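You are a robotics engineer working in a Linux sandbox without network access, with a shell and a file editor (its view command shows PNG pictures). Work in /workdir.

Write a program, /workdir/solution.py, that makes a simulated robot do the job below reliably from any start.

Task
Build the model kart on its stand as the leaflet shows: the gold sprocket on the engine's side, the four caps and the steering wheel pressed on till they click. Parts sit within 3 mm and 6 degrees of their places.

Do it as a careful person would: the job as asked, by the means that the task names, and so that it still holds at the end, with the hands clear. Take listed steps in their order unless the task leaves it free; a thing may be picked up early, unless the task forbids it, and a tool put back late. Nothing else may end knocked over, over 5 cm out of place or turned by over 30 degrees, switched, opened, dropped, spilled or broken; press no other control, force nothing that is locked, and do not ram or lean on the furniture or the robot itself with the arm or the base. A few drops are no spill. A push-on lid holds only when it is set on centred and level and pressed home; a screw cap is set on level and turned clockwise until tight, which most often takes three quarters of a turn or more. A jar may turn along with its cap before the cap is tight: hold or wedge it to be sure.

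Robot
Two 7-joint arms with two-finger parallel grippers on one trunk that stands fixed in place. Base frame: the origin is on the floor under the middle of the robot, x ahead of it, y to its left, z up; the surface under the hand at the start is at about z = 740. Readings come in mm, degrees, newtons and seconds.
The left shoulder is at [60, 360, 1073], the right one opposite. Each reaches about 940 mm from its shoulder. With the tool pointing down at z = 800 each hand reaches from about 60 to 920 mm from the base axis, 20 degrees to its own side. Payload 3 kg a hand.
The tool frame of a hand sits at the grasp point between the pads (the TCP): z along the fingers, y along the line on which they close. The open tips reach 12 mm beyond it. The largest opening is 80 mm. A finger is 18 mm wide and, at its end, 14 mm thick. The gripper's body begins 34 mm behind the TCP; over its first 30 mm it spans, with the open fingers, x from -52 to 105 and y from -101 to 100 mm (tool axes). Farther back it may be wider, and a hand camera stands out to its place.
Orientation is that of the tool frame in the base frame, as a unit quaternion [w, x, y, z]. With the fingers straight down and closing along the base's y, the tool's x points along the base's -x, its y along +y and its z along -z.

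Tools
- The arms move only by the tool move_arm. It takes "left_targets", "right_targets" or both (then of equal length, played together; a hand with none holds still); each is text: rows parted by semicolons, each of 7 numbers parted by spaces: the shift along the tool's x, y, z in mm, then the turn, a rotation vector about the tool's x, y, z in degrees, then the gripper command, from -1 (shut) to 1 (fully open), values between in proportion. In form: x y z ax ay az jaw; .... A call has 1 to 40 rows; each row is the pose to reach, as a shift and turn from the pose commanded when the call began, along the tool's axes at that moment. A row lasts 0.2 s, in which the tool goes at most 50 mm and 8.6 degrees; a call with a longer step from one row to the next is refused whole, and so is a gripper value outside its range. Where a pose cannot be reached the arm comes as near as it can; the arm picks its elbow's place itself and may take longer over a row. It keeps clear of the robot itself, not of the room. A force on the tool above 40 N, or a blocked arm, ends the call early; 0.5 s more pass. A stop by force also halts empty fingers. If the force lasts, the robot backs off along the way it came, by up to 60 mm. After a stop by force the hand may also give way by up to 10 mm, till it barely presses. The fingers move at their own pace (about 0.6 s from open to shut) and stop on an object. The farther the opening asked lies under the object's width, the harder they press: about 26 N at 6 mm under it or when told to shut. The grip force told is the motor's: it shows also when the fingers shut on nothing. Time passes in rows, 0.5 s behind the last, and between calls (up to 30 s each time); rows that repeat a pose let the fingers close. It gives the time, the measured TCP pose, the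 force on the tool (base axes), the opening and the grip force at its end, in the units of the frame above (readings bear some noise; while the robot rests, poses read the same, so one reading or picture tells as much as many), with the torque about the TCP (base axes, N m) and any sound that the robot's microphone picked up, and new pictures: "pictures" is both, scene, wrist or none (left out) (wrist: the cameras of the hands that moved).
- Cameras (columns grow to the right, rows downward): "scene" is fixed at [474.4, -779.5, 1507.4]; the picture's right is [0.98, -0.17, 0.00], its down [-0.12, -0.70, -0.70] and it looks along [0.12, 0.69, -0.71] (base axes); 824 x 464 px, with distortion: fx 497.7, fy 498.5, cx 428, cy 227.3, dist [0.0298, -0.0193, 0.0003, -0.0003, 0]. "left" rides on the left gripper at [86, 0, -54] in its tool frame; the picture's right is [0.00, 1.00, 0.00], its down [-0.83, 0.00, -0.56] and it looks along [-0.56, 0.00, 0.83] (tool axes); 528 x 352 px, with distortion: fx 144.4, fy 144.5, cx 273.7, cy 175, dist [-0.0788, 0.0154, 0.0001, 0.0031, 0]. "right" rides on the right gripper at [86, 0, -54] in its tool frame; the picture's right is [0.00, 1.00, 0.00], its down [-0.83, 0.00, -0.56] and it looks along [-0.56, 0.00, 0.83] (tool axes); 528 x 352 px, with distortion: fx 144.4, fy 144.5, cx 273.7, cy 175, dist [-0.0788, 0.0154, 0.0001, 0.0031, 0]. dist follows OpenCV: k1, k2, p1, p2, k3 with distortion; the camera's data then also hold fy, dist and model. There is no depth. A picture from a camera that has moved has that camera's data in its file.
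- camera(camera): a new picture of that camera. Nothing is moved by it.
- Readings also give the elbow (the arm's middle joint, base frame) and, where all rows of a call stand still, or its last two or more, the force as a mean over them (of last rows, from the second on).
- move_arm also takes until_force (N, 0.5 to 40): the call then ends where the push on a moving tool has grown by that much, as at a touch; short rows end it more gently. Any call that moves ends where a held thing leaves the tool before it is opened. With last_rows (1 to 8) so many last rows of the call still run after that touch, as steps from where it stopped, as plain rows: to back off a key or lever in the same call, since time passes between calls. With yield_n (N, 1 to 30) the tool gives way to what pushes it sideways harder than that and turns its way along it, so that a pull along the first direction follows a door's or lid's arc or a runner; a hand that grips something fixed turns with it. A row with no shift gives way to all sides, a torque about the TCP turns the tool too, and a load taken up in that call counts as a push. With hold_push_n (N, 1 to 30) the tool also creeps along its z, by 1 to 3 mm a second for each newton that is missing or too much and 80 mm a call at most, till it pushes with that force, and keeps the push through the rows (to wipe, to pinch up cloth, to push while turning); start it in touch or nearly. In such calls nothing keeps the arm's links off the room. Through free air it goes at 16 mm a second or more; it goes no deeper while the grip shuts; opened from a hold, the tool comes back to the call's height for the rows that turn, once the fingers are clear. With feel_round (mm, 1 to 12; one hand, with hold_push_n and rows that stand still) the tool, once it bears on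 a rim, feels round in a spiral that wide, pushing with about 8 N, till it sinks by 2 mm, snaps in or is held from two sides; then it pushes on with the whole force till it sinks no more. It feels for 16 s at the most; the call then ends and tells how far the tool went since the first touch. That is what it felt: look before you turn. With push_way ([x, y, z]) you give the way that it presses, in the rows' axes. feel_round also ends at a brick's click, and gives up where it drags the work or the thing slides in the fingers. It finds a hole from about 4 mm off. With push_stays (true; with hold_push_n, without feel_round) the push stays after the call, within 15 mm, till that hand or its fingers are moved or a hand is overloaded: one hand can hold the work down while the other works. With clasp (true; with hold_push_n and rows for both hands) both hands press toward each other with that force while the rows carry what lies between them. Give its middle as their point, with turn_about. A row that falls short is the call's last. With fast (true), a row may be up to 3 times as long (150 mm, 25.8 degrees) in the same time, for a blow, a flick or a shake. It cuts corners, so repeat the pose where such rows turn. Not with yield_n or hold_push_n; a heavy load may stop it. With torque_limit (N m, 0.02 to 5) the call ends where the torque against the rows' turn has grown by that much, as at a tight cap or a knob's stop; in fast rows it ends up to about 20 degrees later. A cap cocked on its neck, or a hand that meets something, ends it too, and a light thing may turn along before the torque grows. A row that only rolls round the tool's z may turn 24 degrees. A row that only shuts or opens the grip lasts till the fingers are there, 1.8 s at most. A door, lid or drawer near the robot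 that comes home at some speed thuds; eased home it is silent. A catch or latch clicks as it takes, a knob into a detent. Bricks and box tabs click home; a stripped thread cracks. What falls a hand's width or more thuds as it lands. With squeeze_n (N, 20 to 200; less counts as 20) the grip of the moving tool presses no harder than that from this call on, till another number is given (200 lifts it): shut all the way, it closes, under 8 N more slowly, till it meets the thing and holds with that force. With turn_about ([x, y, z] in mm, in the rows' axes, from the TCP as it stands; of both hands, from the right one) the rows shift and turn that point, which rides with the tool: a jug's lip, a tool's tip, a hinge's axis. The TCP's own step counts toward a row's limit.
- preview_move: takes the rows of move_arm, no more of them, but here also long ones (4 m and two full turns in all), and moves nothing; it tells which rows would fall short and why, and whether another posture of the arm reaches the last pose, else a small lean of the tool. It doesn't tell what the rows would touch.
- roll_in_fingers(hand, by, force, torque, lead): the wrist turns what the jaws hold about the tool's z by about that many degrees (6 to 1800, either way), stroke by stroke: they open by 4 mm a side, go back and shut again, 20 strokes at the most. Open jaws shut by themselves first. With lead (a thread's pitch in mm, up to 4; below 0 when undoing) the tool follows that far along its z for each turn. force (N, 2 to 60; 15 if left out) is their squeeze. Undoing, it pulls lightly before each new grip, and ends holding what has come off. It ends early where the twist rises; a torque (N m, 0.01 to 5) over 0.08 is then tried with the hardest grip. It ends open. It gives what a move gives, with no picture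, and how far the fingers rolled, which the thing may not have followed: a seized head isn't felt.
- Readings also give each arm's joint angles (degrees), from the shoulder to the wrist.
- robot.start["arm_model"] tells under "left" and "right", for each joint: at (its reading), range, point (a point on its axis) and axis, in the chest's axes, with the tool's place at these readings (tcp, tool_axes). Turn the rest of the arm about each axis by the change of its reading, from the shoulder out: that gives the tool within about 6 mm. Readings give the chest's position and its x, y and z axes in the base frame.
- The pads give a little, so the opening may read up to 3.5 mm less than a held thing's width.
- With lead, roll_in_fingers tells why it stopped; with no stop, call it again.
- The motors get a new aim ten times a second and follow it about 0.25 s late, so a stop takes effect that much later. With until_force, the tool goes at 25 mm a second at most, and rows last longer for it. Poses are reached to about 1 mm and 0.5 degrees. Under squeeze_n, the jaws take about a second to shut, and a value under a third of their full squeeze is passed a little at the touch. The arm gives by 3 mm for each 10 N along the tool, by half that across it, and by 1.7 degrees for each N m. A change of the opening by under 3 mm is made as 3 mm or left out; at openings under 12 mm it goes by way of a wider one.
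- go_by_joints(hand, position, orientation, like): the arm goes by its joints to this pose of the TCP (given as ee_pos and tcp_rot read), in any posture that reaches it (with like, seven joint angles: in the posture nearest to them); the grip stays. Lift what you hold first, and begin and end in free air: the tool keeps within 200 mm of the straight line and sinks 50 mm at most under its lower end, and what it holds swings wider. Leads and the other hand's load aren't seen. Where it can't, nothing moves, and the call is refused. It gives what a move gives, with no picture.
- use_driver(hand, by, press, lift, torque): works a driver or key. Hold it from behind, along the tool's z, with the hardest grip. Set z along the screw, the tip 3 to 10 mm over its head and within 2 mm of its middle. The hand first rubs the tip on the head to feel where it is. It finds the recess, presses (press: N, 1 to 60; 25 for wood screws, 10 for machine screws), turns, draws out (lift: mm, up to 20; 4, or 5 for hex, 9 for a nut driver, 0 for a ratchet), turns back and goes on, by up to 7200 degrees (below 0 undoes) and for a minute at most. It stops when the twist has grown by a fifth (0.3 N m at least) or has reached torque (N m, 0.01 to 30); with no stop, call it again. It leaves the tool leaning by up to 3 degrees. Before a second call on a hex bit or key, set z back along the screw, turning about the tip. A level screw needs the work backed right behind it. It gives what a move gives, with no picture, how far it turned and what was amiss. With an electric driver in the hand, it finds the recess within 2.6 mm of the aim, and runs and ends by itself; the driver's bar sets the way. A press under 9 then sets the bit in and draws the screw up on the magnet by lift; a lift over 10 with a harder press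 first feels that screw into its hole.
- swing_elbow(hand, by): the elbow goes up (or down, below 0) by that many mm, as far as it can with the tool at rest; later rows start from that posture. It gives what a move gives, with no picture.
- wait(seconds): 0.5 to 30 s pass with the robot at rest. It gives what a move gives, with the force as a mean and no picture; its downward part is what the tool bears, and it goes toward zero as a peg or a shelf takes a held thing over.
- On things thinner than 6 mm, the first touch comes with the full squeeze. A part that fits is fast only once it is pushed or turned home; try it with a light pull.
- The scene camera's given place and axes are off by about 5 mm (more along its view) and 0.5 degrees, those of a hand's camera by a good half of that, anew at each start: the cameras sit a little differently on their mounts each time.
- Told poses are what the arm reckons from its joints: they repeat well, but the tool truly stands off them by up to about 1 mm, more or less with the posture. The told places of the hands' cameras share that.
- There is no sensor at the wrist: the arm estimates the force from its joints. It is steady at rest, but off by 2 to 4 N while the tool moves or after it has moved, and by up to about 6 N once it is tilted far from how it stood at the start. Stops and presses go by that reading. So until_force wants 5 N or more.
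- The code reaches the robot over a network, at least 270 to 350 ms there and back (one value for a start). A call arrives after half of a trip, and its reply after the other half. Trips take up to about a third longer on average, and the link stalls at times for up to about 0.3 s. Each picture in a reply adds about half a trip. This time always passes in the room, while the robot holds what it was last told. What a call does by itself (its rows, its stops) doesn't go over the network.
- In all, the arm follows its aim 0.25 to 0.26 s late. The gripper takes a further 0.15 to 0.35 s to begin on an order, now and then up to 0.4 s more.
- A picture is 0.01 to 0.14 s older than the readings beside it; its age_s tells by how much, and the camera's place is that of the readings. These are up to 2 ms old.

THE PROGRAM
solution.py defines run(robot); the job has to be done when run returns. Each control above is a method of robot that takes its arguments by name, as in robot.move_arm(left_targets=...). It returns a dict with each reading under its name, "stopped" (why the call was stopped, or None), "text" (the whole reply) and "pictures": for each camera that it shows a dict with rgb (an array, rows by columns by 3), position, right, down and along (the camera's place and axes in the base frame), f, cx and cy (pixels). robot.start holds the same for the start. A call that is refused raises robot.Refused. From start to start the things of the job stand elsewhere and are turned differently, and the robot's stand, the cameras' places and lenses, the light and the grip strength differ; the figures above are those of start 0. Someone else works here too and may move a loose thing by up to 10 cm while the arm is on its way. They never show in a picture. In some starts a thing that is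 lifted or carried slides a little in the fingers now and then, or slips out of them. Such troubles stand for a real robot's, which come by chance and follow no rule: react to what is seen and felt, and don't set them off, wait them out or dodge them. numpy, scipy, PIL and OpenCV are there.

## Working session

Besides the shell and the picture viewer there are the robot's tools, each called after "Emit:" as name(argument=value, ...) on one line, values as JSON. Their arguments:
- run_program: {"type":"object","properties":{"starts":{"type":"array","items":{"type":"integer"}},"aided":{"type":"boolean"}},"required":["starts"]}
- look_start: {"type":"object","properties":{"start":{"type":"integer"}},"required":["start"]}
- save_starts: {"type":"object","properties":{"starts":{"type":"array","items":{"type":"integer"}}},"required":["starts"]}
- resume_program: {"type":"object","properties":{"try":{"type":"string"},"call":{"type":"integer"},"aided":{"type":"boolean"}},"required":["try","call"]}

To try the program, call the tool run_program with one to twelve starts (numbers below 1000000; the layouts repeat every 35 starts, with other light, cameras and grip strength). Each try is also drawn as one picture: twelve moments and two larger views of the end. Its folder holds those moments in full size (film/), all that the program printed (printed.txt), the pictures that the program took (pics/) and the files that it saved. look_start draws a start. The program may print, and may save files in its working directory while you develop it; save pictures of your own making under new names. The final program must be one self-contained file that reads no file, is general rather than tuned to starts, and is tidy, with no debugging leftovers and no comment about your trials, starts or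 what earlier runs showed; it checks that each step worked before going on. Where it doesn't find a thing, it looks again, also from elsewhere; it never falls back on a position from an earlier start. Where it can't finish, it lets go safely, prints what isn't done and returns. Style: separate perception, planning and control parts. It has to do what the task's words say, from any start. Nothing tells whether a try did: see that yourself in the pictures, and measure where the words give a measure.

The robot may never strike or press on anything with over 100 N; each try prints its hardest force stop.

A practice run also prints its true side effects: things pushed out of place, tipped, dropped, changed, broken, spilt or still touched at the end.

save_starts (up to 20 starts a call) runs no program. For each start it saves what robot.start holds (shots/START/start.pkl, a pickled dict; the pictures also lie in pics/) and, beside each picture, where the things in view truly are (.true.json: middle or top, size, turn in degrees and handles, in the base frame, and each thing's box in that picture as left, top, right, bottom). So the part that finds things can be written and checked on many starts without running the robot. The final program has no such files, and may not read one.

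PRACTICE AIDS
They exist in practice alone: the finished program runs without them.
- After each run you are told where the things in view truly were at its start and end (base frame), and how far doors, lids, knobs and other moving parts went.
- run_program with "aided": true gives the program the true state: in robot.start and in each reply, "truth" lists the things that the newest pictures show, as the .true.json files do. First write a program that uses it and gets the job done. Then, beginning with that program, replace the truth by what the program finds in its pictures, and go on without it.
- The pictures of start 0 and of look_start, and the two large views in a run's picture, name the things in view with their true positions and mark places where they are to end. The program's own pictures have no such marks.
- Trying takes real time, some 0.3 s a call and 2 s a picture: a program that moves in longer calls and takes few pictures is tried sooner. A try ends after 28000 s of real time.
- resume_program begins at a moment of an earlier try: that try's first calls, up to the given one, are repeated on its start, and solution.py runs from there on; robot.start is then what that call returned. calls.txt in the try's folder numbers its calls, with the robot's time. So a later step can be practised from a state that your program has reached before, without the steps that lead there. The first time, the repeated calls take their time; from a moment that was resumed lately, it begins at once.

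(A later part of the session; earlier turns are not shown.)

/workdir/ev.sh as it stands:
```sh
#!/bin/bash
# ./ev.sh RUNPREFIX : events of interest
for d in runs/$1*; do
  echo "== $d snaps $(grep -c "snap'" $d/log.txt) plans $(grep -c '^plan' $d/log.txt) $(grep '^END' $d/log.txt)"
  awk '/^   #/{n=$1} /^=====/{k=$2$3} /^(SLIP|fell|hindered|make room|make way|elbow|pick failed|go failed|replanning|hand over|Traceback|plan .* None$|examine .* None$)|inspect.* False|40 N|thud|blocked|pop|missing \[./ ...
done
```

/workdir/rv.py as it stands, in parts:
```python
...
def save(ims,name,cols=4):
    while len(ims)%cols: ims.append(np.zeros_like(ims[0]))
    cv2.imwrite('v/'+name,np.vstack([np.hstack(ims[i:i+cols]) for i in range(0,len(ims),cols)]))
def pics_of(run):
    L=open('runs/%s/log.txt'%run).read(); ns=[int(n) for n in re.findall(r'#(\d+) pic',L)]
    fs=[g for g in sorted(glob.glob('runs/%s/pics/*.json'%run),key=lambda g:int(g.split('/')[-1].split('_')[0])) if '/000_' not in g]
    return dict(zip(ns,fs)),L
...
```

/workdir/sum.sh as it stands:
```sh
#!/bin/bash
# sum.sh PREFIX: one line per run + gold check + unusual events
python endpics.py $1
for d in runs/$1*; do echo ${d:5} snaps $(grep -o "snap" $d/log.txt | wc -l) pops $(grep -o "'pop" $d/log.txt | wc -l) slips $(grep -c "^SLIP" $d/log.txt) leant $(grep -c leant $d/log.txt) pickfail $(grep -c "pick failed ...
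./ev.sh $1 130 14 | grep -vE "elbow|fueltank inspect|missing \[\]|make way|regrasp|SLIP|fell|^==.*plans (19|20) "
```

```bash
cd /workdir && export OMP_NUM_THREADS=1 OPENBLAS_NUM_THREADS=1 && cp solution.py v/sol039.py && ./sum.sh 039 2>&1 | cut -c1-200
```

```text
gold pixels [engine side, radiator side] 193:[132   0] 194:[498   0] 195:[352   0] 196:[1193    0] 199:[727   0] 200:[606   0] 201:[572   0] 202:[708   0] 203:[600   0]
039_start193 snaps 5 pops 0 slips 0 leant 0 pickfail 0 plans 22 40N 0
039_start194 snaps 5 pops 0 slips 0 leant 0 pickfail 0 plans 19 40N 0
039_start195 snaps 5 pops 0 slips 0 leant 0 pickfail 0 plans 20 40N 0
039_start196 snaps 5 pops 0 slips 0 leant 0 pickfail 0 plans 20 40N 0
039_start199 snaps 5 pops 0 slips 0 leant 0 pickfail 0 plans 20 40N 0
039_start200 snaps 5 pops 0 slips 0 leant 0 pickfail 0 plans 19 40N 0
039_start201 snaps 5 pops 0 slips 0 leant 0 pickfail 0 plans 21 40N 0
039_start202 snaps 5 pops 0 slips 6 leant 0 pickfail 0 plans 31 40N 0
039_start203 snaps 5 pops 0 slips 0 leant 0 pickfail 0 plans 20 40N 0
== runs/039_start193 snaps 5 plans 22 END real 849 cpu 141
#121 axlecap go failed right (107.70, 20.42) [ 89.   77.  -39.7  52.3 164.9 -33.1  68.9]
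#124 axlecap go failed right (735.08, 154.21) [ 98.6  58.4 -42.8  76.2 160.5 -28.7  68. ]
#126 axlecap go failed left (15.37, 2.02) [-112.6  -28.2  111.9  149.    56.1   32.3  -21.5]
#130 axlecap go failed left (117.67, 0.20) [ 101.9  -26.  -120.7  148.6  -53.5   27.7   58.5]
#134 axlecap go failed left (309.54, 29.70) [ 117.4  -37.2 -119.6  137.8  -58.4   38.1   74. ]
#174 frontwheel examine front wheel None
#239 seat go failed left (100.05, 75.88) [ 24.8  75.5 -16.6  23.7   8.8 103.5  -9.5]
#379 steeringcolumn go failed right (119.61, 0.19) [ 117.9  -54.3 -114.8  113.9  -61.9   56.7 -114.9]
== runs/039_start201 snaps 5 plans 21 END real 957 cpu 171
#66  missing ['seat']
#314 seat go failed left (140.73, 0.33) [-71.1 -15.9 107.7 143.1  26.8  35.1  14.4]
#349 seat go failed right (140.51, 0.35) [-73.4 -25.2 115.8 133.4  35.6  40.7  16. ]
== runs/039_start202 snaps 5 plans 31 END real 1194 cpu 242
#284 frontwheel go failed right (30.47, 37.01) [ 43.4  61.6  41.   69.7 -45.8 103.1 -12.7]
```

Emit:
run_program(starts=[204,205,206,207,208,209,210,211,212], aided=true)

```text
start 204: the program ran to its end; ended at 1096 s after 538 calls; force stops 0; side effects: none; picture: runs/040_start204/film.png
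truly, at the start (base frame, mm): kart rear axle middle [643.0, 185.0, 770.0], turned -90.0 degrees; kart front wheel middle [700.0, -235.0, 769.0], turned -90.0 degrees; side pod middle [412.0, -11.0, 751.0], turned 92.0 degrees; kart front wheel middle [626.0, -252.0, 768.0], turned -30.0 degrees; side pod middle [559.0, -334.0, 761.0], turned -150.0 degrees; kart seat middle [807.0, 57.0, 764.0], turned -175.0 degrees; kart engine middle [600.0, 316.0, 772.0], turned -84.0 degrees; kart radiator middle [431.0, 393.0, 775.0], turned -166.0 degrees; kart silencer middle [535.0, 365.0, 766.0], turned -97.0 degrees; steering column middle [635.0, -315.0, 776.0], turned -90.0 degrees; kart fuel tank middle [736.0, -163.0, 766.0], turned 115.0 degrees; number panel middle [674.0, -185.0, 777.0], turned -153.0 degrees; nose cone middle [538.0, -464.0, 757.0], turned -139.0 degrees; kart rear bumper middle [688.0, 386.0, 764.0], turned -95.0 degrees; axle cap middle [526.0, 250.0, 756.0], turned -88.0 degrees; kingpin cap middle [706.0, -276.0, 756.0], turned 148.0 degrees
truly, at the end (base frame, mm): kart rear axle middle [595.0, 65.0, 781.0], turned -90.0 degrees; kart front wheel middle [533.0, -96.0, 779.0], turned 90.0 degrees; side pod middle [521.0, -13.0, 779.0], turned 90.0 degrees; kart front wheel middle [656.0, -96.0, 779.0], turned -90.0 degrees; side pod middle [668.0, -13.0, 779.0], turned -90.0 degrees; kart seat middle [595.0, 20.0, 797.0], turned -90.0 degrees; kart engine middle [555.0, 19.0, 790.0], turned -91.0 degrees; kart radiator middle [636.0, 18.0, 793.0], turned 90.0 degrees; kart silencer middle [595.0, 94.0, 784.0], turned 90.0 degrees; steering column middle [595.0, -37.0, 794.0], turned -89.0 degrees; kart fuel tank middle [595.0, -69.0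, 784.0], turned 90.0 degrees; number panel middle [595.0, -103.0, 795.0], turned -90.0 degrees; nose cone middle [595.0, -141.0, 779.0], turned -90.0 degrees; kart rear bumper middle [594.0, 118.0, 782.0], turned -90.0 degrees; axle cap middle [641.0, 65.0, 792.0], turned 90.0 degrees; kingpin cap middle [643.0, -96.0, 793.0], turned -16.0 degrees
The kart is built.

start 205: the program ran to its end; ended at 2105 s after 1044 calls; force stops 0; side effects: none; picture: runs/040_start205/film.png
truly, at the start (base frame, mm): kart rear axle middle [793.0, 285.0, 770.0], turned -90.0 degrees; kart front wheel middle [718.0, -228.0, 768.0], turned 43.0 degrees; side pod middle [606.0, 168.0, 761.0], turned -90.0 degrees; kart front wheel middle [763.0, -135.0, 769.0], turned -90.0 degrees; side pod middle [605.0, -8.0, 761.0], turned -90.0 degrees; kart seat middle [902.0, 195.0, 779.0], turned -136.0 degrees; kart engine middle [744.0, 385.0, 772.0], turned -58.0 degrees; kart radiator middle [675.0, 345.0, 775.0], turned -144.0 degrees; kart silencer middle [600.0, 371.0, 766.0], turned -111.0 degrees; steering column middle [808.0, -189.0, 776.0], turned -92.0 degrees; kart fuel tank middle [877.0, -231.0, 766.0], turned -52.0 degrees; number panel middle [850.0, -82.0, 777.0], turned 45.0 degrees; nose cone middle [789.0, -389.0, 751.0], turned 92.0 degrees; kart rear bumper middle [802.0, 516.0, 761.0], turned -45.0 degrees; axle cap middle [702.0, 509.0, 753.0], turned 59.0 degrees; kingpin cap middle [837.0, -150.0, 756.0], turned -174.0 degrees
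truly, at the end (base frame, mm): kart rear axle middle [745.0, 165.0, 781.0], turned -90.0 degrees; kart front wheel middle [806.0, 3.0, 779.0], turned -90.0 degrees; side pod middle [671.0, 87.0, 779.0], turned 90.0 degrees; kart front wheel middle [682.0, 5.0, 779.0], turned 88.0 degrees; side pod middle [818.0, 86.0, 779.0], turned -90.0 degrees; kart seat middle [745.0, 120.0, 797.0], turned -90.0 degrees; kart engine middle [704.0, 119.0, 790.0], turned -91.0 degrees; kart radiator middle [785.0, 118.0, 793.0], turned 90.0 degrees; kart silencer middle [744.0, 194.0, 784.0], turned 90.0 degrees; steering column middle [744.0, 64.0, 794.0], turned -90.0 degrees; kart fuel tank middle [744.0, 31.0, 784.0], turned -90.0 degrees; number panel middle [744.0, -3.0, 795.0], turned -89.0 degrees; nose cone middle [744.0, -41.0, 779.0], turned -90.0 degrees; kart rear bumper middle [745.0, 218.0, 782.0], turned -90.0 degrees; axle cap middle [699.0, 165.0, 792.0], turned 90.0 degrees; kingpin cap middle [696.0, 4.0, 793.0], turned 76.0 degrees
Not fitted: steering wheel

start 206: the program ran to its end; ended at 1058 s after 522 calls; force stops 0; side effects: none; picture: runs/040_start206/film.png
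truly, at the start (base frame, mm): kart rear axle middle [643.0, 235.0, 770.0], turned -90.0 degrees; kart front wheel middle [693.0, -148.0, 768.0], turned -177.0 degrees; side pod middle [456.0, 118.0, 761.0], turned -90.0 degrees; kart front wheel middle [613.0, -185.0, 769.0], turned -90.0 degrees; side pod middle [455.0, -58.0, 761.0], turned -90.0 degrees; kart seat middle [711.0, 327.0, 779.0], turned -90.0 degrees; kart engine middle [633.0, 323.0, 772.0], turned -90.0 degrees; kart radiator middle [557.0, 409.0, 775.0], turned 137.0 degrees; kart silencer middle [412.0, 238.0, 756.0], turned 15.0 degrees; steering column middle [595.0, -229.0, 776.0], turned -178.0 degrees; kart fuel tank middle [736.0, -248.0, 766.0], turned 7.0 degrees; number panel middle [576.0, -280.0, 777.0], turned 11.0 degrees; nose cone middle [616.0, -390.0, 761.0], turned -151.0 degrees; kart rear bumper middle [696.0, 468.0, 761.0], turned 143.0 degrees; axle cap middle [424.0, 380.0, 754.0], turned 18.0 degrees; kingpin cap middle [634.0, -138.0, 756.0], turned 43.0 degrees
truly, at the end (base frame, mm): kart rear axle middle [595.0, 114.0, 781.0], turned -90.0 degrees; kart front wheel middle [533.0, -46.0, 779.0], turned 90.0 degrees; side pod middle [522.0, 37.0, 779.0], turned 90.0 degrees; kart front wheel middle [656.0, -47.0, 779.0], turned -90.0 degrees; side pod middle [669.0, 36.0, 779.0], turned -90.0 degrees; kart seat middle [595.0, 69.0, 797.0], turned -90.0 degrees; kart engine middle [555.0, 68.0, 790.0], turned -89.0 degrees; kart radiator middle [636.0, 67.0, 793.0], turned -90.0 degrees; kart silencer middle [595.0, 143.0, 784.0], turned -90.0 degrees; steering column middle [595.0, 13.0, 794.0], turned -90.0 degrees; kart fuel tank middle [595.0, -20.0, 784.0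], turned 90.0 degrees; number panel middle [594.0, -53.0, 795.0], turned -90.0 degrees; nose cone middle [594.0, -91.0, 779.0], turned -90.0 degrees; kart rear bumper middle [596.0, 168.0, 782.0], turned 90.0 degrees; axle cap middle [549.0, 115.0, 792.0], turned -90.0 degrees; kingpin cap middle [643.0, -47.0, 793.0], turned -140.0 degrees
The kart is built.

start 207: the program ran to its end; ended at 1040 s after 519 calls; force stops 0; side effects: none; picture: runs/040_start207/film.png
truly, at the start (base frame, mm): kart rear axle middle [743.0, 135.0, 770.0], turned -90.0 degrees; kart front wheel middle [813.0, -210.0, 768.0], turned 67.0 degrees; side pod middle [556.0, 18.0, 761.0], turned -90.0 degrees; kart front wheel middle [713.0, -285.0, 769.0], turned -90.0 degrees; side pod middle [555.0, -158.0, 761.0], turned -90.0 degrees; kart seat middle [900.0, 215.0, 769.0], turned 175.0 degrees; kart engine middle [766.0, 224.0, 772.0], turned 176.0 degrees; kart radiator middle [580.0, 224.0, 775.0], turned -35.0 degrees; kart silencer middle [502.0, 236.0, 748.0], turned -41.0 degrees; steering column middle [733.0, -335.0, 776.0], turned 139.0 degrees; kart fuel tank middle [794.0, -376.0, 766.0], turned -102.0 degrees; number panel middle [643.0, -335.0, 777.0], turned -6.0 degrees; nose cone middle [625.0, -437.0, 761.0], turned 106.0 degrees; kart rear bumper middle [722.0, 338.0, 764.0], turned 55.0 degrees; axle cap middle [569.0, 322.0, 756.0], turned 132.0 degrees; kingpin cap middle [762.0, -183.0, 756.0], turned -161.0 degrees
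truly, at the end (base frame, mm): kart rear axle middle [695.0, 14.0, 781.0], turned -90.0 degrees; kart front wheel middle [634.0, -147.0, 779.0], turned 90.0 degrees; side pod middle [622.0, -63.0, 779.0], turned 90.0 degrees; kart front wheel middle [757.0, -147.0, 779.0], turned -90.0 degrees; side pod middle [769.0, -63.0, 779.0], turned -90.0 degrees; kart seat middle [696.0, -30.0, 797.0], turned -90.0 degrees; kart engine middle [656.0, -32.0, 790.0], turned -90.0 degrees; kart radiator middle [737.0, -33.0, 793.0], turned -90.0 degrees; kart silencer middle [696.0, 44.0, 784.0], turned 90.0 degrees; steering column middle [695.0, -87.0, 794.0], turned -91.0 degrees; kart fuel tank middle [696.0, -120.0, 784.0], turned -90.0 degrees; number panel middle [695.0, -154.0, 795.0], turned -90.0 degrees; nose cone middle [696.0, -191.0, 779.0], turned -90.0 degrees; kart rear bumper middle [696.0, 67.0, 782.0], turned -90.0 degrees; axle cap middle [742.0, 14.0, 792.0], turned 90.0 degrees; kingpin cap middle [647.0, -147.0, 793.0], turned 80.0 degrees
The kart is built.

start 208: the program ran to its end; ended at 1128 s after 538 calls; force stops 0; side effects: none; picture: runs/040_start208/film.png
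truly, at the start (base frame, mm): kart rear axle middle [918.0, 123.0, 760.0], turned 1.0 degrees; kart front wheel middle [816.0, -118.0, 768.0], turned 94.0 degrees; side pod middle [556.0, 118.0, 761.0], turned -90.0 degrees; kart front wheel middle [713.0, -185.0, 769.0], turned -90.0 degrees; side pod middle [555.0, -58.0, 761.0], turned -90.0 degrees; kart seat middle [813.0, 306.0, 779.0], turned -168.0 degrees; kart engine middle [738.0, 297.0, 772.0], turned 116.0 degrees; kart radiator middle [514.0, 219.0, 765.0], turned 75.0 degrees; kart silencer middle [709.0, 476.0, 748.0], turned 67.0 degrees; steering column middle [714.0, -241.0, 776.0], turned 68.0 degrees; kart fuel tank middle [799.0, -276.0, 766.0], turned 13.0 degrees; number panel middle [681.0, -300.0, 777.0], turned -56.0 degrees; nose cone middle [665.0, -418.0, 752.0], turned -70.0 degrees; kart rear bumper middle [745.0, 415.0, 764.0], turned -90.0 degrees; axle cap middle [768.0, 466.0, 747.0], turned -165.0 degrees; kingpin cap middle [793.0, -216.0, 756.0], turned 179.0 degrees
truly, at the end (base frame, mm): kart rear axle middle [696.0, 115.0, 781.0], turned 90.0 degrees; kart front wheel middle [634.0, -47.0, 779.0], turned 90.0 degrees; side pod middle [622.0, 37.0, 779.0], turned 90.0 degrees; kart front wheel middle [757.0, -47.0, 779.0], turned -90.0 degrees; side pod middle [769.0, 37.0, 779.0], turned -90.0 degrees; kart seat middle [696.0, 69.0, 797.0], turned -90.0 degrees; kart engine middle [656.0, 68.0, 790.0], turned -90.0 degrees; kart radiator middle [737.0, 68.0, 793.0], turned 90.0 degrees; kart silencer middle [696.0, 144.0, 784.0], turned -90.0 degrees; steering column middle [695.0, 13.0, 794.0], turned -89.0 degrees; kart fuel tank middle [696.0, -19.0, 784.0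], turned 90.0 degrees; number panel middle [696.0, -53.0, 795.0], turned -91.0 degrees; nose cone middle [696.0, -90.0, 779.0], turned -90.0 degrees; kart rear bumper middle [696.0, 167.0, 782.0], turned -90.0 degrees; axle cap middle [650.0, 115.0, 792.0], turned 90.0 degrees; kingpin cap middle [647.0, -46.0, 793.0], turned -76.0 degrees
The kart is built.

start 209: the program ran to its end; ended at 1157 s after 566 calls; force stops 0; side effects: none; picture: runs/040_start209/film.png
truly, at the start (base frame, mm): kart rear axle middle [879.0, 324.0, 766.0], turned -75.0 degrees; kart front wheel middle [833.0, -148.0, 768.0], turned 159.0 degrees; side pod middle [556.0, 118.0, 761.0], turned -90.0 degrees; kart front wheel middle [819.0, -208.0, 768.0], turned 80.0 degrees; side pod middle [555.0, -58.0, 761.0], turned -90.0 degrees; kart seat middle [913.0, 89.0, 764.0], turned -164.0 degrees; kart engine middle [722.0, 294.0, 772.0], turned -19.0 degrees; kart radiator middle [742.0, 238.0, 775.0], turned 137.0 degrees; kart silencer middle [639.0, 356.0, 766.0], turned 147.0 degrees; steering column middle [696.0, -234.0, 776.0], turned -117.0 degrees; kart fuel tank middle [750.0, -132.0, 766.0], turned 104.0 degrees; number panel middle [655.0, -264.0, 777.0], turned -90.0 degrees; nose cone middle [671.0, -371.0, 761.0], turned 15.0 degrees; kart rear bumper middle [831.0, 467.0, 754.0], turned 74.0 degrees; axle cap middle [597.0, 428.0, 756.0], turned -158.0 degrees; kingpin cap middle [601.0, -306.0, 756.0], turned -128.0 degrees
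truly, at the end (base frame, mm): kart rear axle middle [695.0, 114.0, 781.0], turned -90.0 degrees; kart front wheel middle [634.0, -47.0, 779.0], turned 90.0 degrees; side pod middle [622.0, 37.0, 779.0], turned 90.0 degrees; kart front wheel middle [757.0, -47.0, 779.0], turned -90.0 degrees; side pod middle [769.0, 36.0, 779.0], turned -90.0 degrees; kart seat middle [696.0, 69.0, 797.0], turned -90.0 degrees; kart engine middle [656.0, 68.0, 790.0], turned -91.0 degrees; kart radiator middle [736.0, 67.0, 793.0], turned 90.0 degrees; kart silencer middle [696.0, 143.0, 784.0], turned 90.0 degrees; steering column middle [696.0, 13.0, 794.0], turned -90.0 degrees; kart fuel tank middle [695.0, -20.0, 784.0], turned 90.0 degrees; number panel middle [695.0, -53.0, 795.0], turned -91.0 degrees; nose cone middle [695.0, -92.0, 779.0], turned -90.0 degrees; kart rear bumper middle [697.0, 168.0, 782.0], turned -90.0 degrees; axle cap middle [742.0, 114.0, 792.0], turned 90.0 degrees; kingpin cap middle [647.0, -47.0, 793.0], turned -55.0 degrees
The kart is built.

start 210: the program ran to its end; ended at 1003 s after 493 calls; force stops 0; side effects: none; picture: runs/040_start210/film.png
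truly, at the start (base frame, mm): kart rear axle middle [743.0, 235.0, 770.0], turned -90.0 degrees; kart front wheel middle [829.0, -199.0, 768.0], turned 125.0 degrees; side pod middle [556.0, 118.0, 761.0], turned -90.0 degrees; kart front wheel middle [826.0, -88.0, 768.0], turned -103.0 degrees; side pod middle [555.0, -58.0, 761.0], turned -90.0 degrees; kart seat middle [848.0, 308.0, 779.0], turned -4.0 degrees; kart engine middle [732.0, 312.0, 772.0], turned -149.0 degrees; kart radiator middle [613.0, 359.0, 775.0], turned 28.0 degrees; kart silencer middle [659.0, 326.0, 766.0], turned 0.0 degrees; steering column middle [760.0, -245.0, 776.0], turned 88.0 degrees; kart fuel tank middle [811.0, -265.0, 766.0], turned -90.0 degrees; number panel middle [632.0, -301.0, 777.0], turned -146.0 degrees; nose cone middle [657.0, -405.0, 759.0], turned 27.0 degrees; kart rear bumper middle [745.0, 415.0, 764.0], turned -90.0 degrees; axle cap middle [521.0, 19.0, 753.0], turned 146.0 degrees; kingpin cap middle [724.0, -175.0, 756.0], turned 73.0 degrees
truly, at the end (base frame, mm): kart rear axle middle [695.0, 115.0, 781.0], turned -90.0 degrees; kart front wheel middle [756.0, -46.0, 779.0], turned -90.0 degrees; side pod middle [622.0, 38.0, 779.0], turned 90.0 degrees; kart front wheel middle [633.0, -45.0, 779.0], turned 90.0 degrees; side pod middle [769.0, 37.0, 779.0], turned -90.0 degrees; kart seat middle [695.0, 70.0, 797.0], turned -90.0 degrees; kart engine middle [655.0, 70.0, 790.0], turned -90.0 degrees; kart radiator middle [736.0, 68.0, 793.0], turned 90.0 degrees; kart silencer middle [695.0, 144.0, 784.0], turned 90.0 degrees; steering column middle [695.0, 14.0, 794.0], turned -89.0 degrees; kart fuel tank middle [695.0, -19.0, 784.0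], turned -89.0 degrees; number panel middle [694.0, -53.0, 795.0], turned -90.0 degrees; nose cone middle [695.0, -90.0, 779.0], turned -90.0 degrees; kart rear bumper middle [695.0, 169.0, 782.0], turned -90.0 degrees; axle cap middle [649.0, 115.0, 792.0], turned -90.0 degrees; kingpin cap middle [743.0, -46.0, 793.0], turned -152.0 degrees
The kart is built.

start 211: the program ran to its end; ended at 1035 s after 507 calls; force stops 0; side effects: none; picture: runs/040_start211/film.png
truly, at the start (base frame, mm): kart rear axle middle [693.0, 285.0, 770.0], turned -90.0 degrees; kart front wheel middle [750.0, -135.0, 769.0], turned -90.0 degrees; side pod middle [465.0, 245.0, 753.0], turned -82.0 degrees; kart front wheel middle [663.0, -135.0, 769.0], turned -90.0 degrees; side pod middle [506.0, -8.0, 761.0], turned -90.0 degrees; kart seat middle [761.0, 377.0, 779.0], turned -90.0 degrees; kart engine middle [687.0, 397.0, 772.0], turned 100.0 degrees; kart radiator middle [571.0, 386.0, 775.0], turned 18.0 degrees; kart silencer middle [530.0, 531.0, 748.0], turned -123.0 degrees; steering column middle [653.0, -247.0, 776.0], turned -114.0 degrees; kart fuel tank middle [757.0, -193.0, 766.0], turned -96.0 degrees; number panel middle [614.0, -192.0, 777.0], turned 147.0 degrees; nose cone middle [754.0, -283.0, 761.0], turned -104.0 degrees; kart rear bumper middle [671.0, 522.0, 760.0], turned 58.0 degrees; axle cap middle [486.0, 385.0, 756.0], turned 30.0 degrees; kingpin cap middle [758.0, -13.0, 756.0], turned -43.0 degrees
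truly, at the end (base frame, mm): kart rear axle middle [645.0, 165.0, 781.0], turned -90.0 degrees; kart front wheel middle [584.0, 4.0, 779.0], turned 90.0 degrees; side pod middle [572.0, 86.0, 779.0], turned 90.0 degrees; kart front wheel middle [707.0, 4.0, 779.0], turned -90.0 degrees; side pod middle [719.0, 87.0, 779.0], turned -90.0 degrees; kart seat middle [646.0, 120.0, 797.0], turned -90.0 degrees; kart engine middle [606.0, 119.0, 790.0], turned -90.0 degrees; kart radiator middle [687.0, 118.0, 793.0], turned 90.0 degrees; kart silencer middle [646.0, 194.0, 784.0], turned 90.0 degrees; steering column middle [646.0, 64.0, 794.0], turned -90.0 degrees; kart fuel tank middle [646.0, 31.0, 784.0], turned -90.0 degrees; number panel middle [646.0, -3.0, 795.0], turned -90.0 degrees; nose cone middle [646.0, -41.0, 779.0], turned -90.0 degrees; kart rear bumper middle [646.0, 218.0, 782.0], turned -90.0 degrees; axle cap middle [599.0, 165.0, 792.0], turned 90.0 degrees; kingpin cap middle [598.0, 4.0, 793.0], turned -57.0 degrees
The kart is built.

start 212: the program ran to its end; ended at 1129 s after 551 calls; force stops 0; side effects: none; picture: runs/040_start212/film.png
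truly, at the start (base frame, mm): kart rear axle middle [743.0, 235.0, 770.0], turned -90.0 degrees; kart front wheel middle [801.0, -143.0, 768.0], turned 14.0 degrees; side pod middle [516.0, 330.0, 753.0], turned -95.0 degrees; kart front wheel middle [743.0, -180.0, 768.0], turned 2.0 degrees; side pod middle [555.0, -58.0, 761.0], turned -90.0 degrees; kart seat middle [893.0, 304.0, 770.0], turned -168.0 degrees; kart engine middle [720.0, 323.0, 772.0], turned 12.0 degrees; kart radiator middle [812.0, 368.0, 775.0], turned -91.0 degrees; kart silencer middle [690.0, 479.0, 748.0], turned -104.0 degrees; steering column middle [700.0, -248.0, 776.0], turned -26.0 degrees; kart fuel tank middle [792.0, -285.0, 766.0], turned -137.0 degrees; number panel middle [820.0, -58.0, 777.0], turned 75.0 degrees; nose cone middle [683.0, -403.0, 758.0], turned 57.0 degrees; kart rear bumper middle [569.0, 458.0, 763.0], turned 7.0 degrees; axle cap middle [515.0, 166.0, 747.0], turned -132.0 degrees; kingpin cap middle [652.0, -307.0, 756.0], turned -147.0 degrees
truly, at the end (base frame, mm): kart rear axle middle [696.0, 114.0, 781.0], turned -90.0 degrees; kart front wheel middle [633.0, -47.0, 779.0], turned 90.0 degrees; side pod middle [622.0, 37.0, 779.0], turned 90.0 degrees; kart front wheel middle [756.0, -47.0, 779.0], turned -91.0 degrees; side pod middle [769.0, 37.0, 779.0], turned -90.0 degrees; kart seat middle [695.0, 70.0, 797.0], turned -90.0 degrees; kart engine middle [655.0, 68.0, 790.0], turned -91.0 degrees; kart radiator middle [736.0, 67.0, 793.0], turned 89.0 degrees; kart silencer middle [696.0, 144.0, 784.0], turned 90.0 degrees; steering column middle [695.0, 13.0, 794.0], turned -90.0 degrees; kart fuel tank middle [695.0, -19.0, 784.0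], turned -91.0 degrees; number panel middle [695.0, -53.0, 795.0], turned -91.0 degrees; nose cone middle [694.0, -91.0, 779.0], turned -90.0 degrees; kart rear bumper middle [696.0, 168.0, 782.0], turned -90.0 degrees; axle cap middle [649.0, 115.0, 792.0], turned 90.0 degrees; kingpin cap middle [743.0, -47.0, 793.0], turned 29.0 degrees
The kart is built.
```

```bash
cd /workdir && export OMP_NUM_THREADS=1 OPENBLAS_NUM_THREADS=1 && ./sum.sh 040 2>&1 | cut -c1-160 | head -12; awk '/===== steering wheel/{f=1} f' runs/040_start205/log.txt | grep -v "settle\|pic \|move " | cut -c1-200 | head -60
```

```text
gold pixels [engine side, radiator side] 204:[167   0] 205:[182   0] 206:[544   0] 207:[394   0] 208:[661   0] 209:[662   0] 210:[416   0] 211:[416   0] 212:[25
040_start204 snaps 5 pops 0 slips 1 leant 0 pickfail 0 plans 21 40N 0
040_start205 snaps 4 pops 0 slips 2 leant 0 pickfail 1 plans 23 40N 0
040_start206 snaps 5 pops 0 slips 0 leant 0 pickfail 0 plans 21 40N 0
040_start207 snaps 5 pops 0 slips 0 leant 0 pickfail 0 plans 20 40N 0
040_start208 snaps 5 pops 0 slips 0 leant 0 pickfail 0 plans 21 40N 0
040_start209 snaps 5 pops 0 slips 0 leant 0 pickfail 0 plans 21 40N 0
040_start210 snaps 5 pops 0 slips 0 leant 0 pickfail 0 plans 19 40N 0
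040_start211 snaps 5 pops 0 slips 0 leant 0 pickfail 0 plans 20 40N 0
040_start212 snaps 5 pops 0 slips 0 leant 0 pickfail 0 plans 21 40N 0
== runs/040_start204 snaps 5 plans 21 END real 823 cpu 133
== runs/040_start205 snaps 4 plans 23 END real 1288 cpu 223
===== steering wheel
examine steering wheel (1.28, array([2.2, 1.1]), 'at 621.1 -209.8 774.4 yaw -90 tilt 0')
plan steering wheel ('left', True, False, 3.5, 42.8365281748047, 56.8365281748047, 53.8365281748047, '[621.1 -208.2 780.2 | 121.4 98.9 -24.3]', '[-4.1 0.0 20.2 | 15.9 151.5 3.9]')
confirm [0.3 -0.2 0.3 | -0.7 -0.4 0.8] 0.73 [0.1 0.0 0.2 | -0.0 -0.1 -0.0] 0.75 at 621.2 -209.9 774.6 yaw -90 tilt 0
reach True [0.3 0.8 -0.3 | -0.1 0.1 0.1]
grip 41.6 42.8365281748047
in hand [0.1 0.0 -0.2 | -0.4 -0.2 0.2] 1.1 at 621.2 -209.9 815.1 yaw -90 tilt 1
SLIP
fell at 645.6 -41.1 840.0 yaw -90 tilt 0
examine steering wheel None
examine steering wheel None
elbow left [  22.   47.    0.   74.    0.   58. -158.] [ -10.   61.   52.   72.  -48.   69. -137.] [368.0, 349.9, 1182.0]
   #554 t1152 swin l 1r {'hand': 'left', 'by': 300} -> [749.1, 74.0, 889.8] F[-0.6, 0.1, 0.1] w79.6  {'left hand out of reach, approached as far as the arm can': 'row 1'}
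      now [  17.   47.    8.   74.   -6.   59. -154.] [331.9, 265.0, 1227.2]
===== nose cone
make way? number panel None
examine number panel (1.15, array([1.1, 0.3]), 'at 850.5 -82.9 777.0 yaw 45 tilt 0 TRUE panel [-1.5 -0.1 -0. ] yaw 45.0 tilt 0')
confirm [1.5 0.2 -1.1 | 0.0 -0.4 -0.4] 0.81 [0.0 -0.0 -0.4 | 0.1 -0.2 -0.1] 0.64 at 850.5 -83.0 776.7 yaw 45 tilt 0 TRUE panel [-1.5  0.   0.3] yaw 45.0 tilt 0
reach True [0.2 -0.2 -0.9 | -0.0 -0.1 -0.1]
grip 27.5 27.803546391085547
in hand [-0.5 0.0 0.3 | 0.2 -1.3 0.0] 1.17 at 851.5 -83.0 817.2 yaw 45 tilt 2 TRUE panel [-2.5 -1.  -0.2] yaw 45.0 tilt 1
examine nose cone (1.28, array([0.7, 0.1]), 'at 789.3 -389.5 752.0 yaw 92 tilt 0 TRUE  cone [-0.3  0.5 -1. ] yaw 92.0 tilt 0')
plan nose cone ('right', True, False, 0.9, 32.30277135899814, 46.30277135899814, 43.30277135899814, '[789.3 -389.5 762.9 | 2.6 -179.9 -0.0]', '[5.7 0.0 22.6 | -127.3 -127.3 0.0]')
confirm [-0.0 0.1 0.0 | 0.6 -0.2 0.1] 0.59 [-0.1 -0.0 -0.0 | 0.2 -0.0 -0.0] 0.55 at 789.4 -389.5 752.0 yaw 92 tilt 0 TRUE  cone [-0.4  0.5 -1. ] yaw 92.0 tilt 0
reach True [-0.5 0.3 -0.3 | 0.1 0.1 0.2]
grip 32.2 32.30277135899814
in hand [-0.6 0.1 0.2 | 0.1 0.2 -0.1] 1.27 at 788.9 -389.9 791.7 yaw 92 tilt 0 TRUE  cone [-0.9 -0.1  0.3] yaw 92.0 tilt 0
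in hand [0.2 -0.2 -0.2 | 0.0 -0.8 -0.1] 1.32 at 745.6 -40.6 812.1 yaw -90 tilt 1 TRUE  cone [-0.6  0.6 -0.1] yaw -90.0 tilt 1
in hand [0.3 -0.0 -0.2 | 0.2 -0.7 -0.2] 1.28 at 745.4 -41.6 793.5 yaw -90 tilt 1 TRUE  cone [-0.4  0.6 -0.5] yaw -90.0 tilt 1
hindered [0.1 0.3 14.7 | -0.9 0.3 -0.2]
chassis [-0.3 -1.1 -0.2 | -0.0 -0.1 -0.1] 0.59 7541
inspect seat 4 [-0.4 0.1 0.6 | 0.1 -0.9 0.3] 1.04 True at 743.9 119.9 796.2 yaw -90 tilt 1 TRUE  seat [0.1 0.1 0.8] yaw -90.0 tilt 0
inspect radiator 4 [-0.2 -0.5 1.1 | 0.0 -0.1 -0.5] 0.98 True at 784.3 117.8 794.7 yaw -91 tilt 0 TRUE iator [ 0.7  0.2 -1.7] yaw 90.0 tilt 0
inspect engine 4 [-0.2 -0.1 1.5 | -0.3 -0.3 -0.6] 0.92 True at 703.8 119.2 793.3 yaw -91 tilt 0 TRUE ngine [ 0.2 -0.2 -3.3] yaw -91.0 tilt 0
inspect fuel tank 4 [-0.0 -0.1 -0.5 | 0.4 0.3 0.1] 0.92 True at 743.4 30.6 782.7 yaw -90 tilt 0 TRUE  tank [-0.4  0.4  1.3] yaw -90.0 tilt 0
inspect silencer 4 [-0.4 -0.4 0.3 | -0.1 1.4 0.6] 0.79 True at 743.6 193.6 783.6 yaw -90 tilt 1 TRUE encer [0.4 0.4 0.4] yaw 90.0 tilt 0
inspect steering column 4 [-0.5 0.3 0.7 | 0.3 -0.0 0.5] 1.13 True at 743.9 64.2 794.0 yaw -90 tilt 0 TRUE olumn [ 0.1 -0.2 -0. ] yaw -90.0 tilt 0
examine nose cone (1.52, array([1. , 0.3]), 'at 805.5 -217.6 762.0 yaw -90 tilt 0 TRUE  cone [-0.5  0.6 -1. ] yaw -90.0 tilt 0')
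examine nose cone (1.61, array([0.5, 0.5]), 'at 805.4 -217.1 762.1 yaw -90 tilt 0 TRUE  cone [-0.4  0.1 -1.1] yaw -90.0 tilt 0')
plan nose cone ('right', True, False, 0.9, 32.30277135899814, 46.30277135899814, 43.30277135899814, '[805.4 -217.2 773.0 | -0.2 179.9 0.0]', '[5.7 0.0 22.6 | 127.3 -127.3 -0.0]')
confirm [0.1 -1.3 0.6 | -1.1 0.4 0.0] 0.72 [-0.1 -0.0 -0.1 | 0.0 0.1 -0.1] 0.69 at 805.4 -217.1 762.0 yaw -90 tilt 0 TRUE  cone [-0.4  0.1 -1. ] yaw -90.0 tilt 0
reach True [0.1 -0.4 -0.5 | 0.0 0.2 0.3]
grip 32.2 32.30277135899814
in hand [-0.6 -0.1 0.2 | 0.1 0.5 0.2] 1.31 at 805.8 -216.5 801.5 yaw -90 tilt 0 TRUE  cone [-0.8  0.5 -0.5] yaw -90.0 tilt 1
in hand [0.3 -0.0 -0.2 | -0.2 -0.5 -0.3] 1.27 at 744.2 -41.5 812.9 yaw -89 tilt 0 TRUE  cone [-1.2  0.5 -0.9] yaw -90.0 tilt 0
in hand [0.3 -0.1 -0.2 | -0.0 -0.2 -0.1] 1.26 at 745.0 -41.4 790.3 yaw -90 tilt 0 TRUE  cone [-1.   0.4 -0.3] yaw -90.0 tilt 1
chassis [0.0 -0.7 0.5 | -0.2 0.1 0.1] 0.47 1340
aim [-0.0 0.7 11.2 | 0.6 0.1 -0.2]
down [0.1 0.3 1.1]
inspect nose cone 1 [0.1 0.1 1.0 | -0.2 -0.7 0.4] 1.37 True at 744.6 -41.3 780.1 yaw -89 tilt 1 TRUE  cone [-0.6  0.3 -1.1] yaw -90.0 tilt 0
== checkpoint 660 fitted 14 real 950 cpu 153 MB 442
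===== number panel
examine number panel (1.34, array([2.4, 1.6]), 'at 672.7 -112.5 777.1 yaw 152 tilt 0 TRUE panel [-0.7  0.5 -0.1] yaw 150.0 tilt 0')
examine number panel (1.31, array([0.2, 0.4]), 'at 672.9 -112.5 777.0 yaw 151 tilt 0 TRUE panel [-0.9  0.5  0. ] yaw 150.0 tilt 0')
plan number panel ('right', True, False, 0.8, 27.802056395819818, 41.80205639581982, 38.80205639581982, '[672.9 -112.5 780.4 | 44.7 174.3 0.0]', '[-1.3 -0.0 30.3 | -180.0 -0.0 0.0]')
confirm [-0.6 0.1 -0.2 | -0.4 0.3 -0.5] 0.61 [-0.1 0.1 0.0 | -0.1 0.2 -0.3] 0.64 at 672.8 -112.7 777.0 yaw 151 tilt 0 TRUE panel [-0.8  0.7 -0. ] yaw 150.0 tilt 0
reach True [0.3 -0.1 0.2 | -0.2 -0.5 0.1]
grip 27.5 27.802056395819818
in hand [-0.4 -0.1 -1.6 | -0.2 2.9 0.0] 0.98 at 673.8 -113.4 819.2 yaw 151 tilt 3 TRUE panel [-0.8  0.4 -1.2] yaw 151.0 tilt 1
in hand [-0.2 0.0 0.2 | 0.1 0.2 -0.1] 0.76 at 744.2 -3.0 844.0 yaw -90 tilt 0 TRUE panel [-1.2  0.  -1. ] yaw -91.0 tilt 3
```

```bash
cd /workdir && export OMP_NUM_THREADS=1 OPENBLAS_NUM_THREADS=1 && n=$(grep -n "^fell at 645" runs/040_start205/log.txt | cut -d: -f1); sed -n "$((n-6)),$((n+45))p" runs/040_start205/log.txt | grep -v settle | cut -c1-170; grep -n "=====\|examine steering wheel" runs/040_start205/log.txt | tail -22 | cut -c1-150
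```

```text
   #441 t941 move l 2r  -> [621.4, -208.5, 820.6] F[0.0, -0.9, -0.6] w41.6  
   #442 pic l
in hand [0.1 0.0 -0.2 | -0.4 -0.2 0.2] 1.1 at 621.2 -209.9 815.1 yaw -90 tilt 1
   #443 t944 move l 13r  -> [645.6, -39.3, 845.8] F[0.7, -0.4, -0.7] w0.0 row 7 (left hand): the held thing left the tool; the commanded pose is 
SLIP
fell at 645.6 -41.1 840.0 yaw -90 tilt 0
   #444 t945 move l 1r  -> [645.6, -39.5, 845.8] F[0.9, -0.7, -0.2] w0.0  
   #445 t947 move l 4r  -> [645.5, -38.8, 870.3] F[0.5, 0.3, 0.3] w0.0  
   #446 t952 move l 16r  -> [429.7, 499.4, 1050.3] F[0.7, -0.4, 0.2] w0.0  
   #447 t958 move r 26r  -> [610.0, -134.1, 873.7] F[-0.4, -1.5, -0.5] w79.6  
   #448 pic r
   #449 t961 move r 6r  -> [609.5, 52.8, 874.1] F[-0.9, -0.3, -0.3] w79.6  
   #450 pic r
examine steering wheel None
   #451 t969 move r 26r  -> [680.1, 52.9, 874.2] F[0.0, -0.4, -0.3] w79.6  
   #452 pic r
   #453 t972 move r 6r  -> [679.4, -134.4, 873.3] F[-1.1, -1.6, 0.0] w79.6  
   #454 pic r
examine steering wheel None
   #455 t978 move r 13r  -> [428.8, -498.4, 1050.5] F[-0.1, -0.5, 0.1] w79.6  
   #456 t981 move l 8r  -> [655.8, 533.2, 889.5] F[0.1, 0.9, 2.0] w79.6  
   #457 pic l
   #458 t983 move l 5r  -> [655.8, 405.1, 890.5] F[-0.5, 1.0, 1.1] w79.6  
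   #459 pic l
   #460 t986 move l 5r  -> [656.5, 276.0, 889.1] F[-0.1, 0.9, 0.4] w79.6  
   #461 pic l
   #462 t988 move l 5r  -> [656.0, 148.0, 890.0] F[0.9, 0.9, -0.6] w79.6  
   #463 pic l
   #464 t990 move l 5r  -> [655.6, 19.6, 890.1] F[0.3, 1.2, -0.4] w79.6  
   #465 pic l
   #466 t993 move l 7r  -> [770.1, 79.8, 889.6] F[-1.3, -0.8, 1.6] w79.6  
   #467 pic l
   #468 t996 move l 7r  -> [796.5, 148.4, 890.4] F[-0.6, 0.0, -0.4] w79.6  
   #469 pic l
   #470 t999 move l 5r  -> [796.6, 276.2, 890.2] F[1.0, -0.8, 1.0] w79.6  
   #471 pic l
   #472 t1001 move l 5r  -> [795.7, 404.8, 890.7] F[0.2, 0.0, 1.2] w79.6  
   #473 pic l
212:===== axle cap
326:===== front wheel
373:===== front wheel
422:===== kingpin cap
462:===== kingpin cap
524:===== seat
574:===== radiator
616:===== engine
657:===== fuel tank
700:===== silencer
750:===== steering column
793:===== steering wheel
801:examine steering wheel (1.28, array([2.2, 1.1]), 'at 621.1 -209.8 774.4 yaw -90 tilt 0')
828:examine steering wheel None
835:examine steering wheel None
1035:===== nose cone
1168:===== number panel
1217:===== rear bumper
1270:===== side pod
1312:===== side pod
1377:===== steering wheel
1601:===== steering wheel
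```

```bash
cd /workdir && export OMP_NUM_THREADS=1 OPENBLAS_NUM_THREADS=1 && python - <<'E'
from rv import *
P,L=pics_of('040_start205')
ims=[cv2.imread(P[n][:-4]+'png') for n in (448,450,452,454)]
ims=[cv2.resize(i,None,fx=1.5,fy=1.5,interpolation=cv2.INTER_CUBIC) for i in ims]
save(ims,'a.png',2)
E
```

```text
(no output)
```

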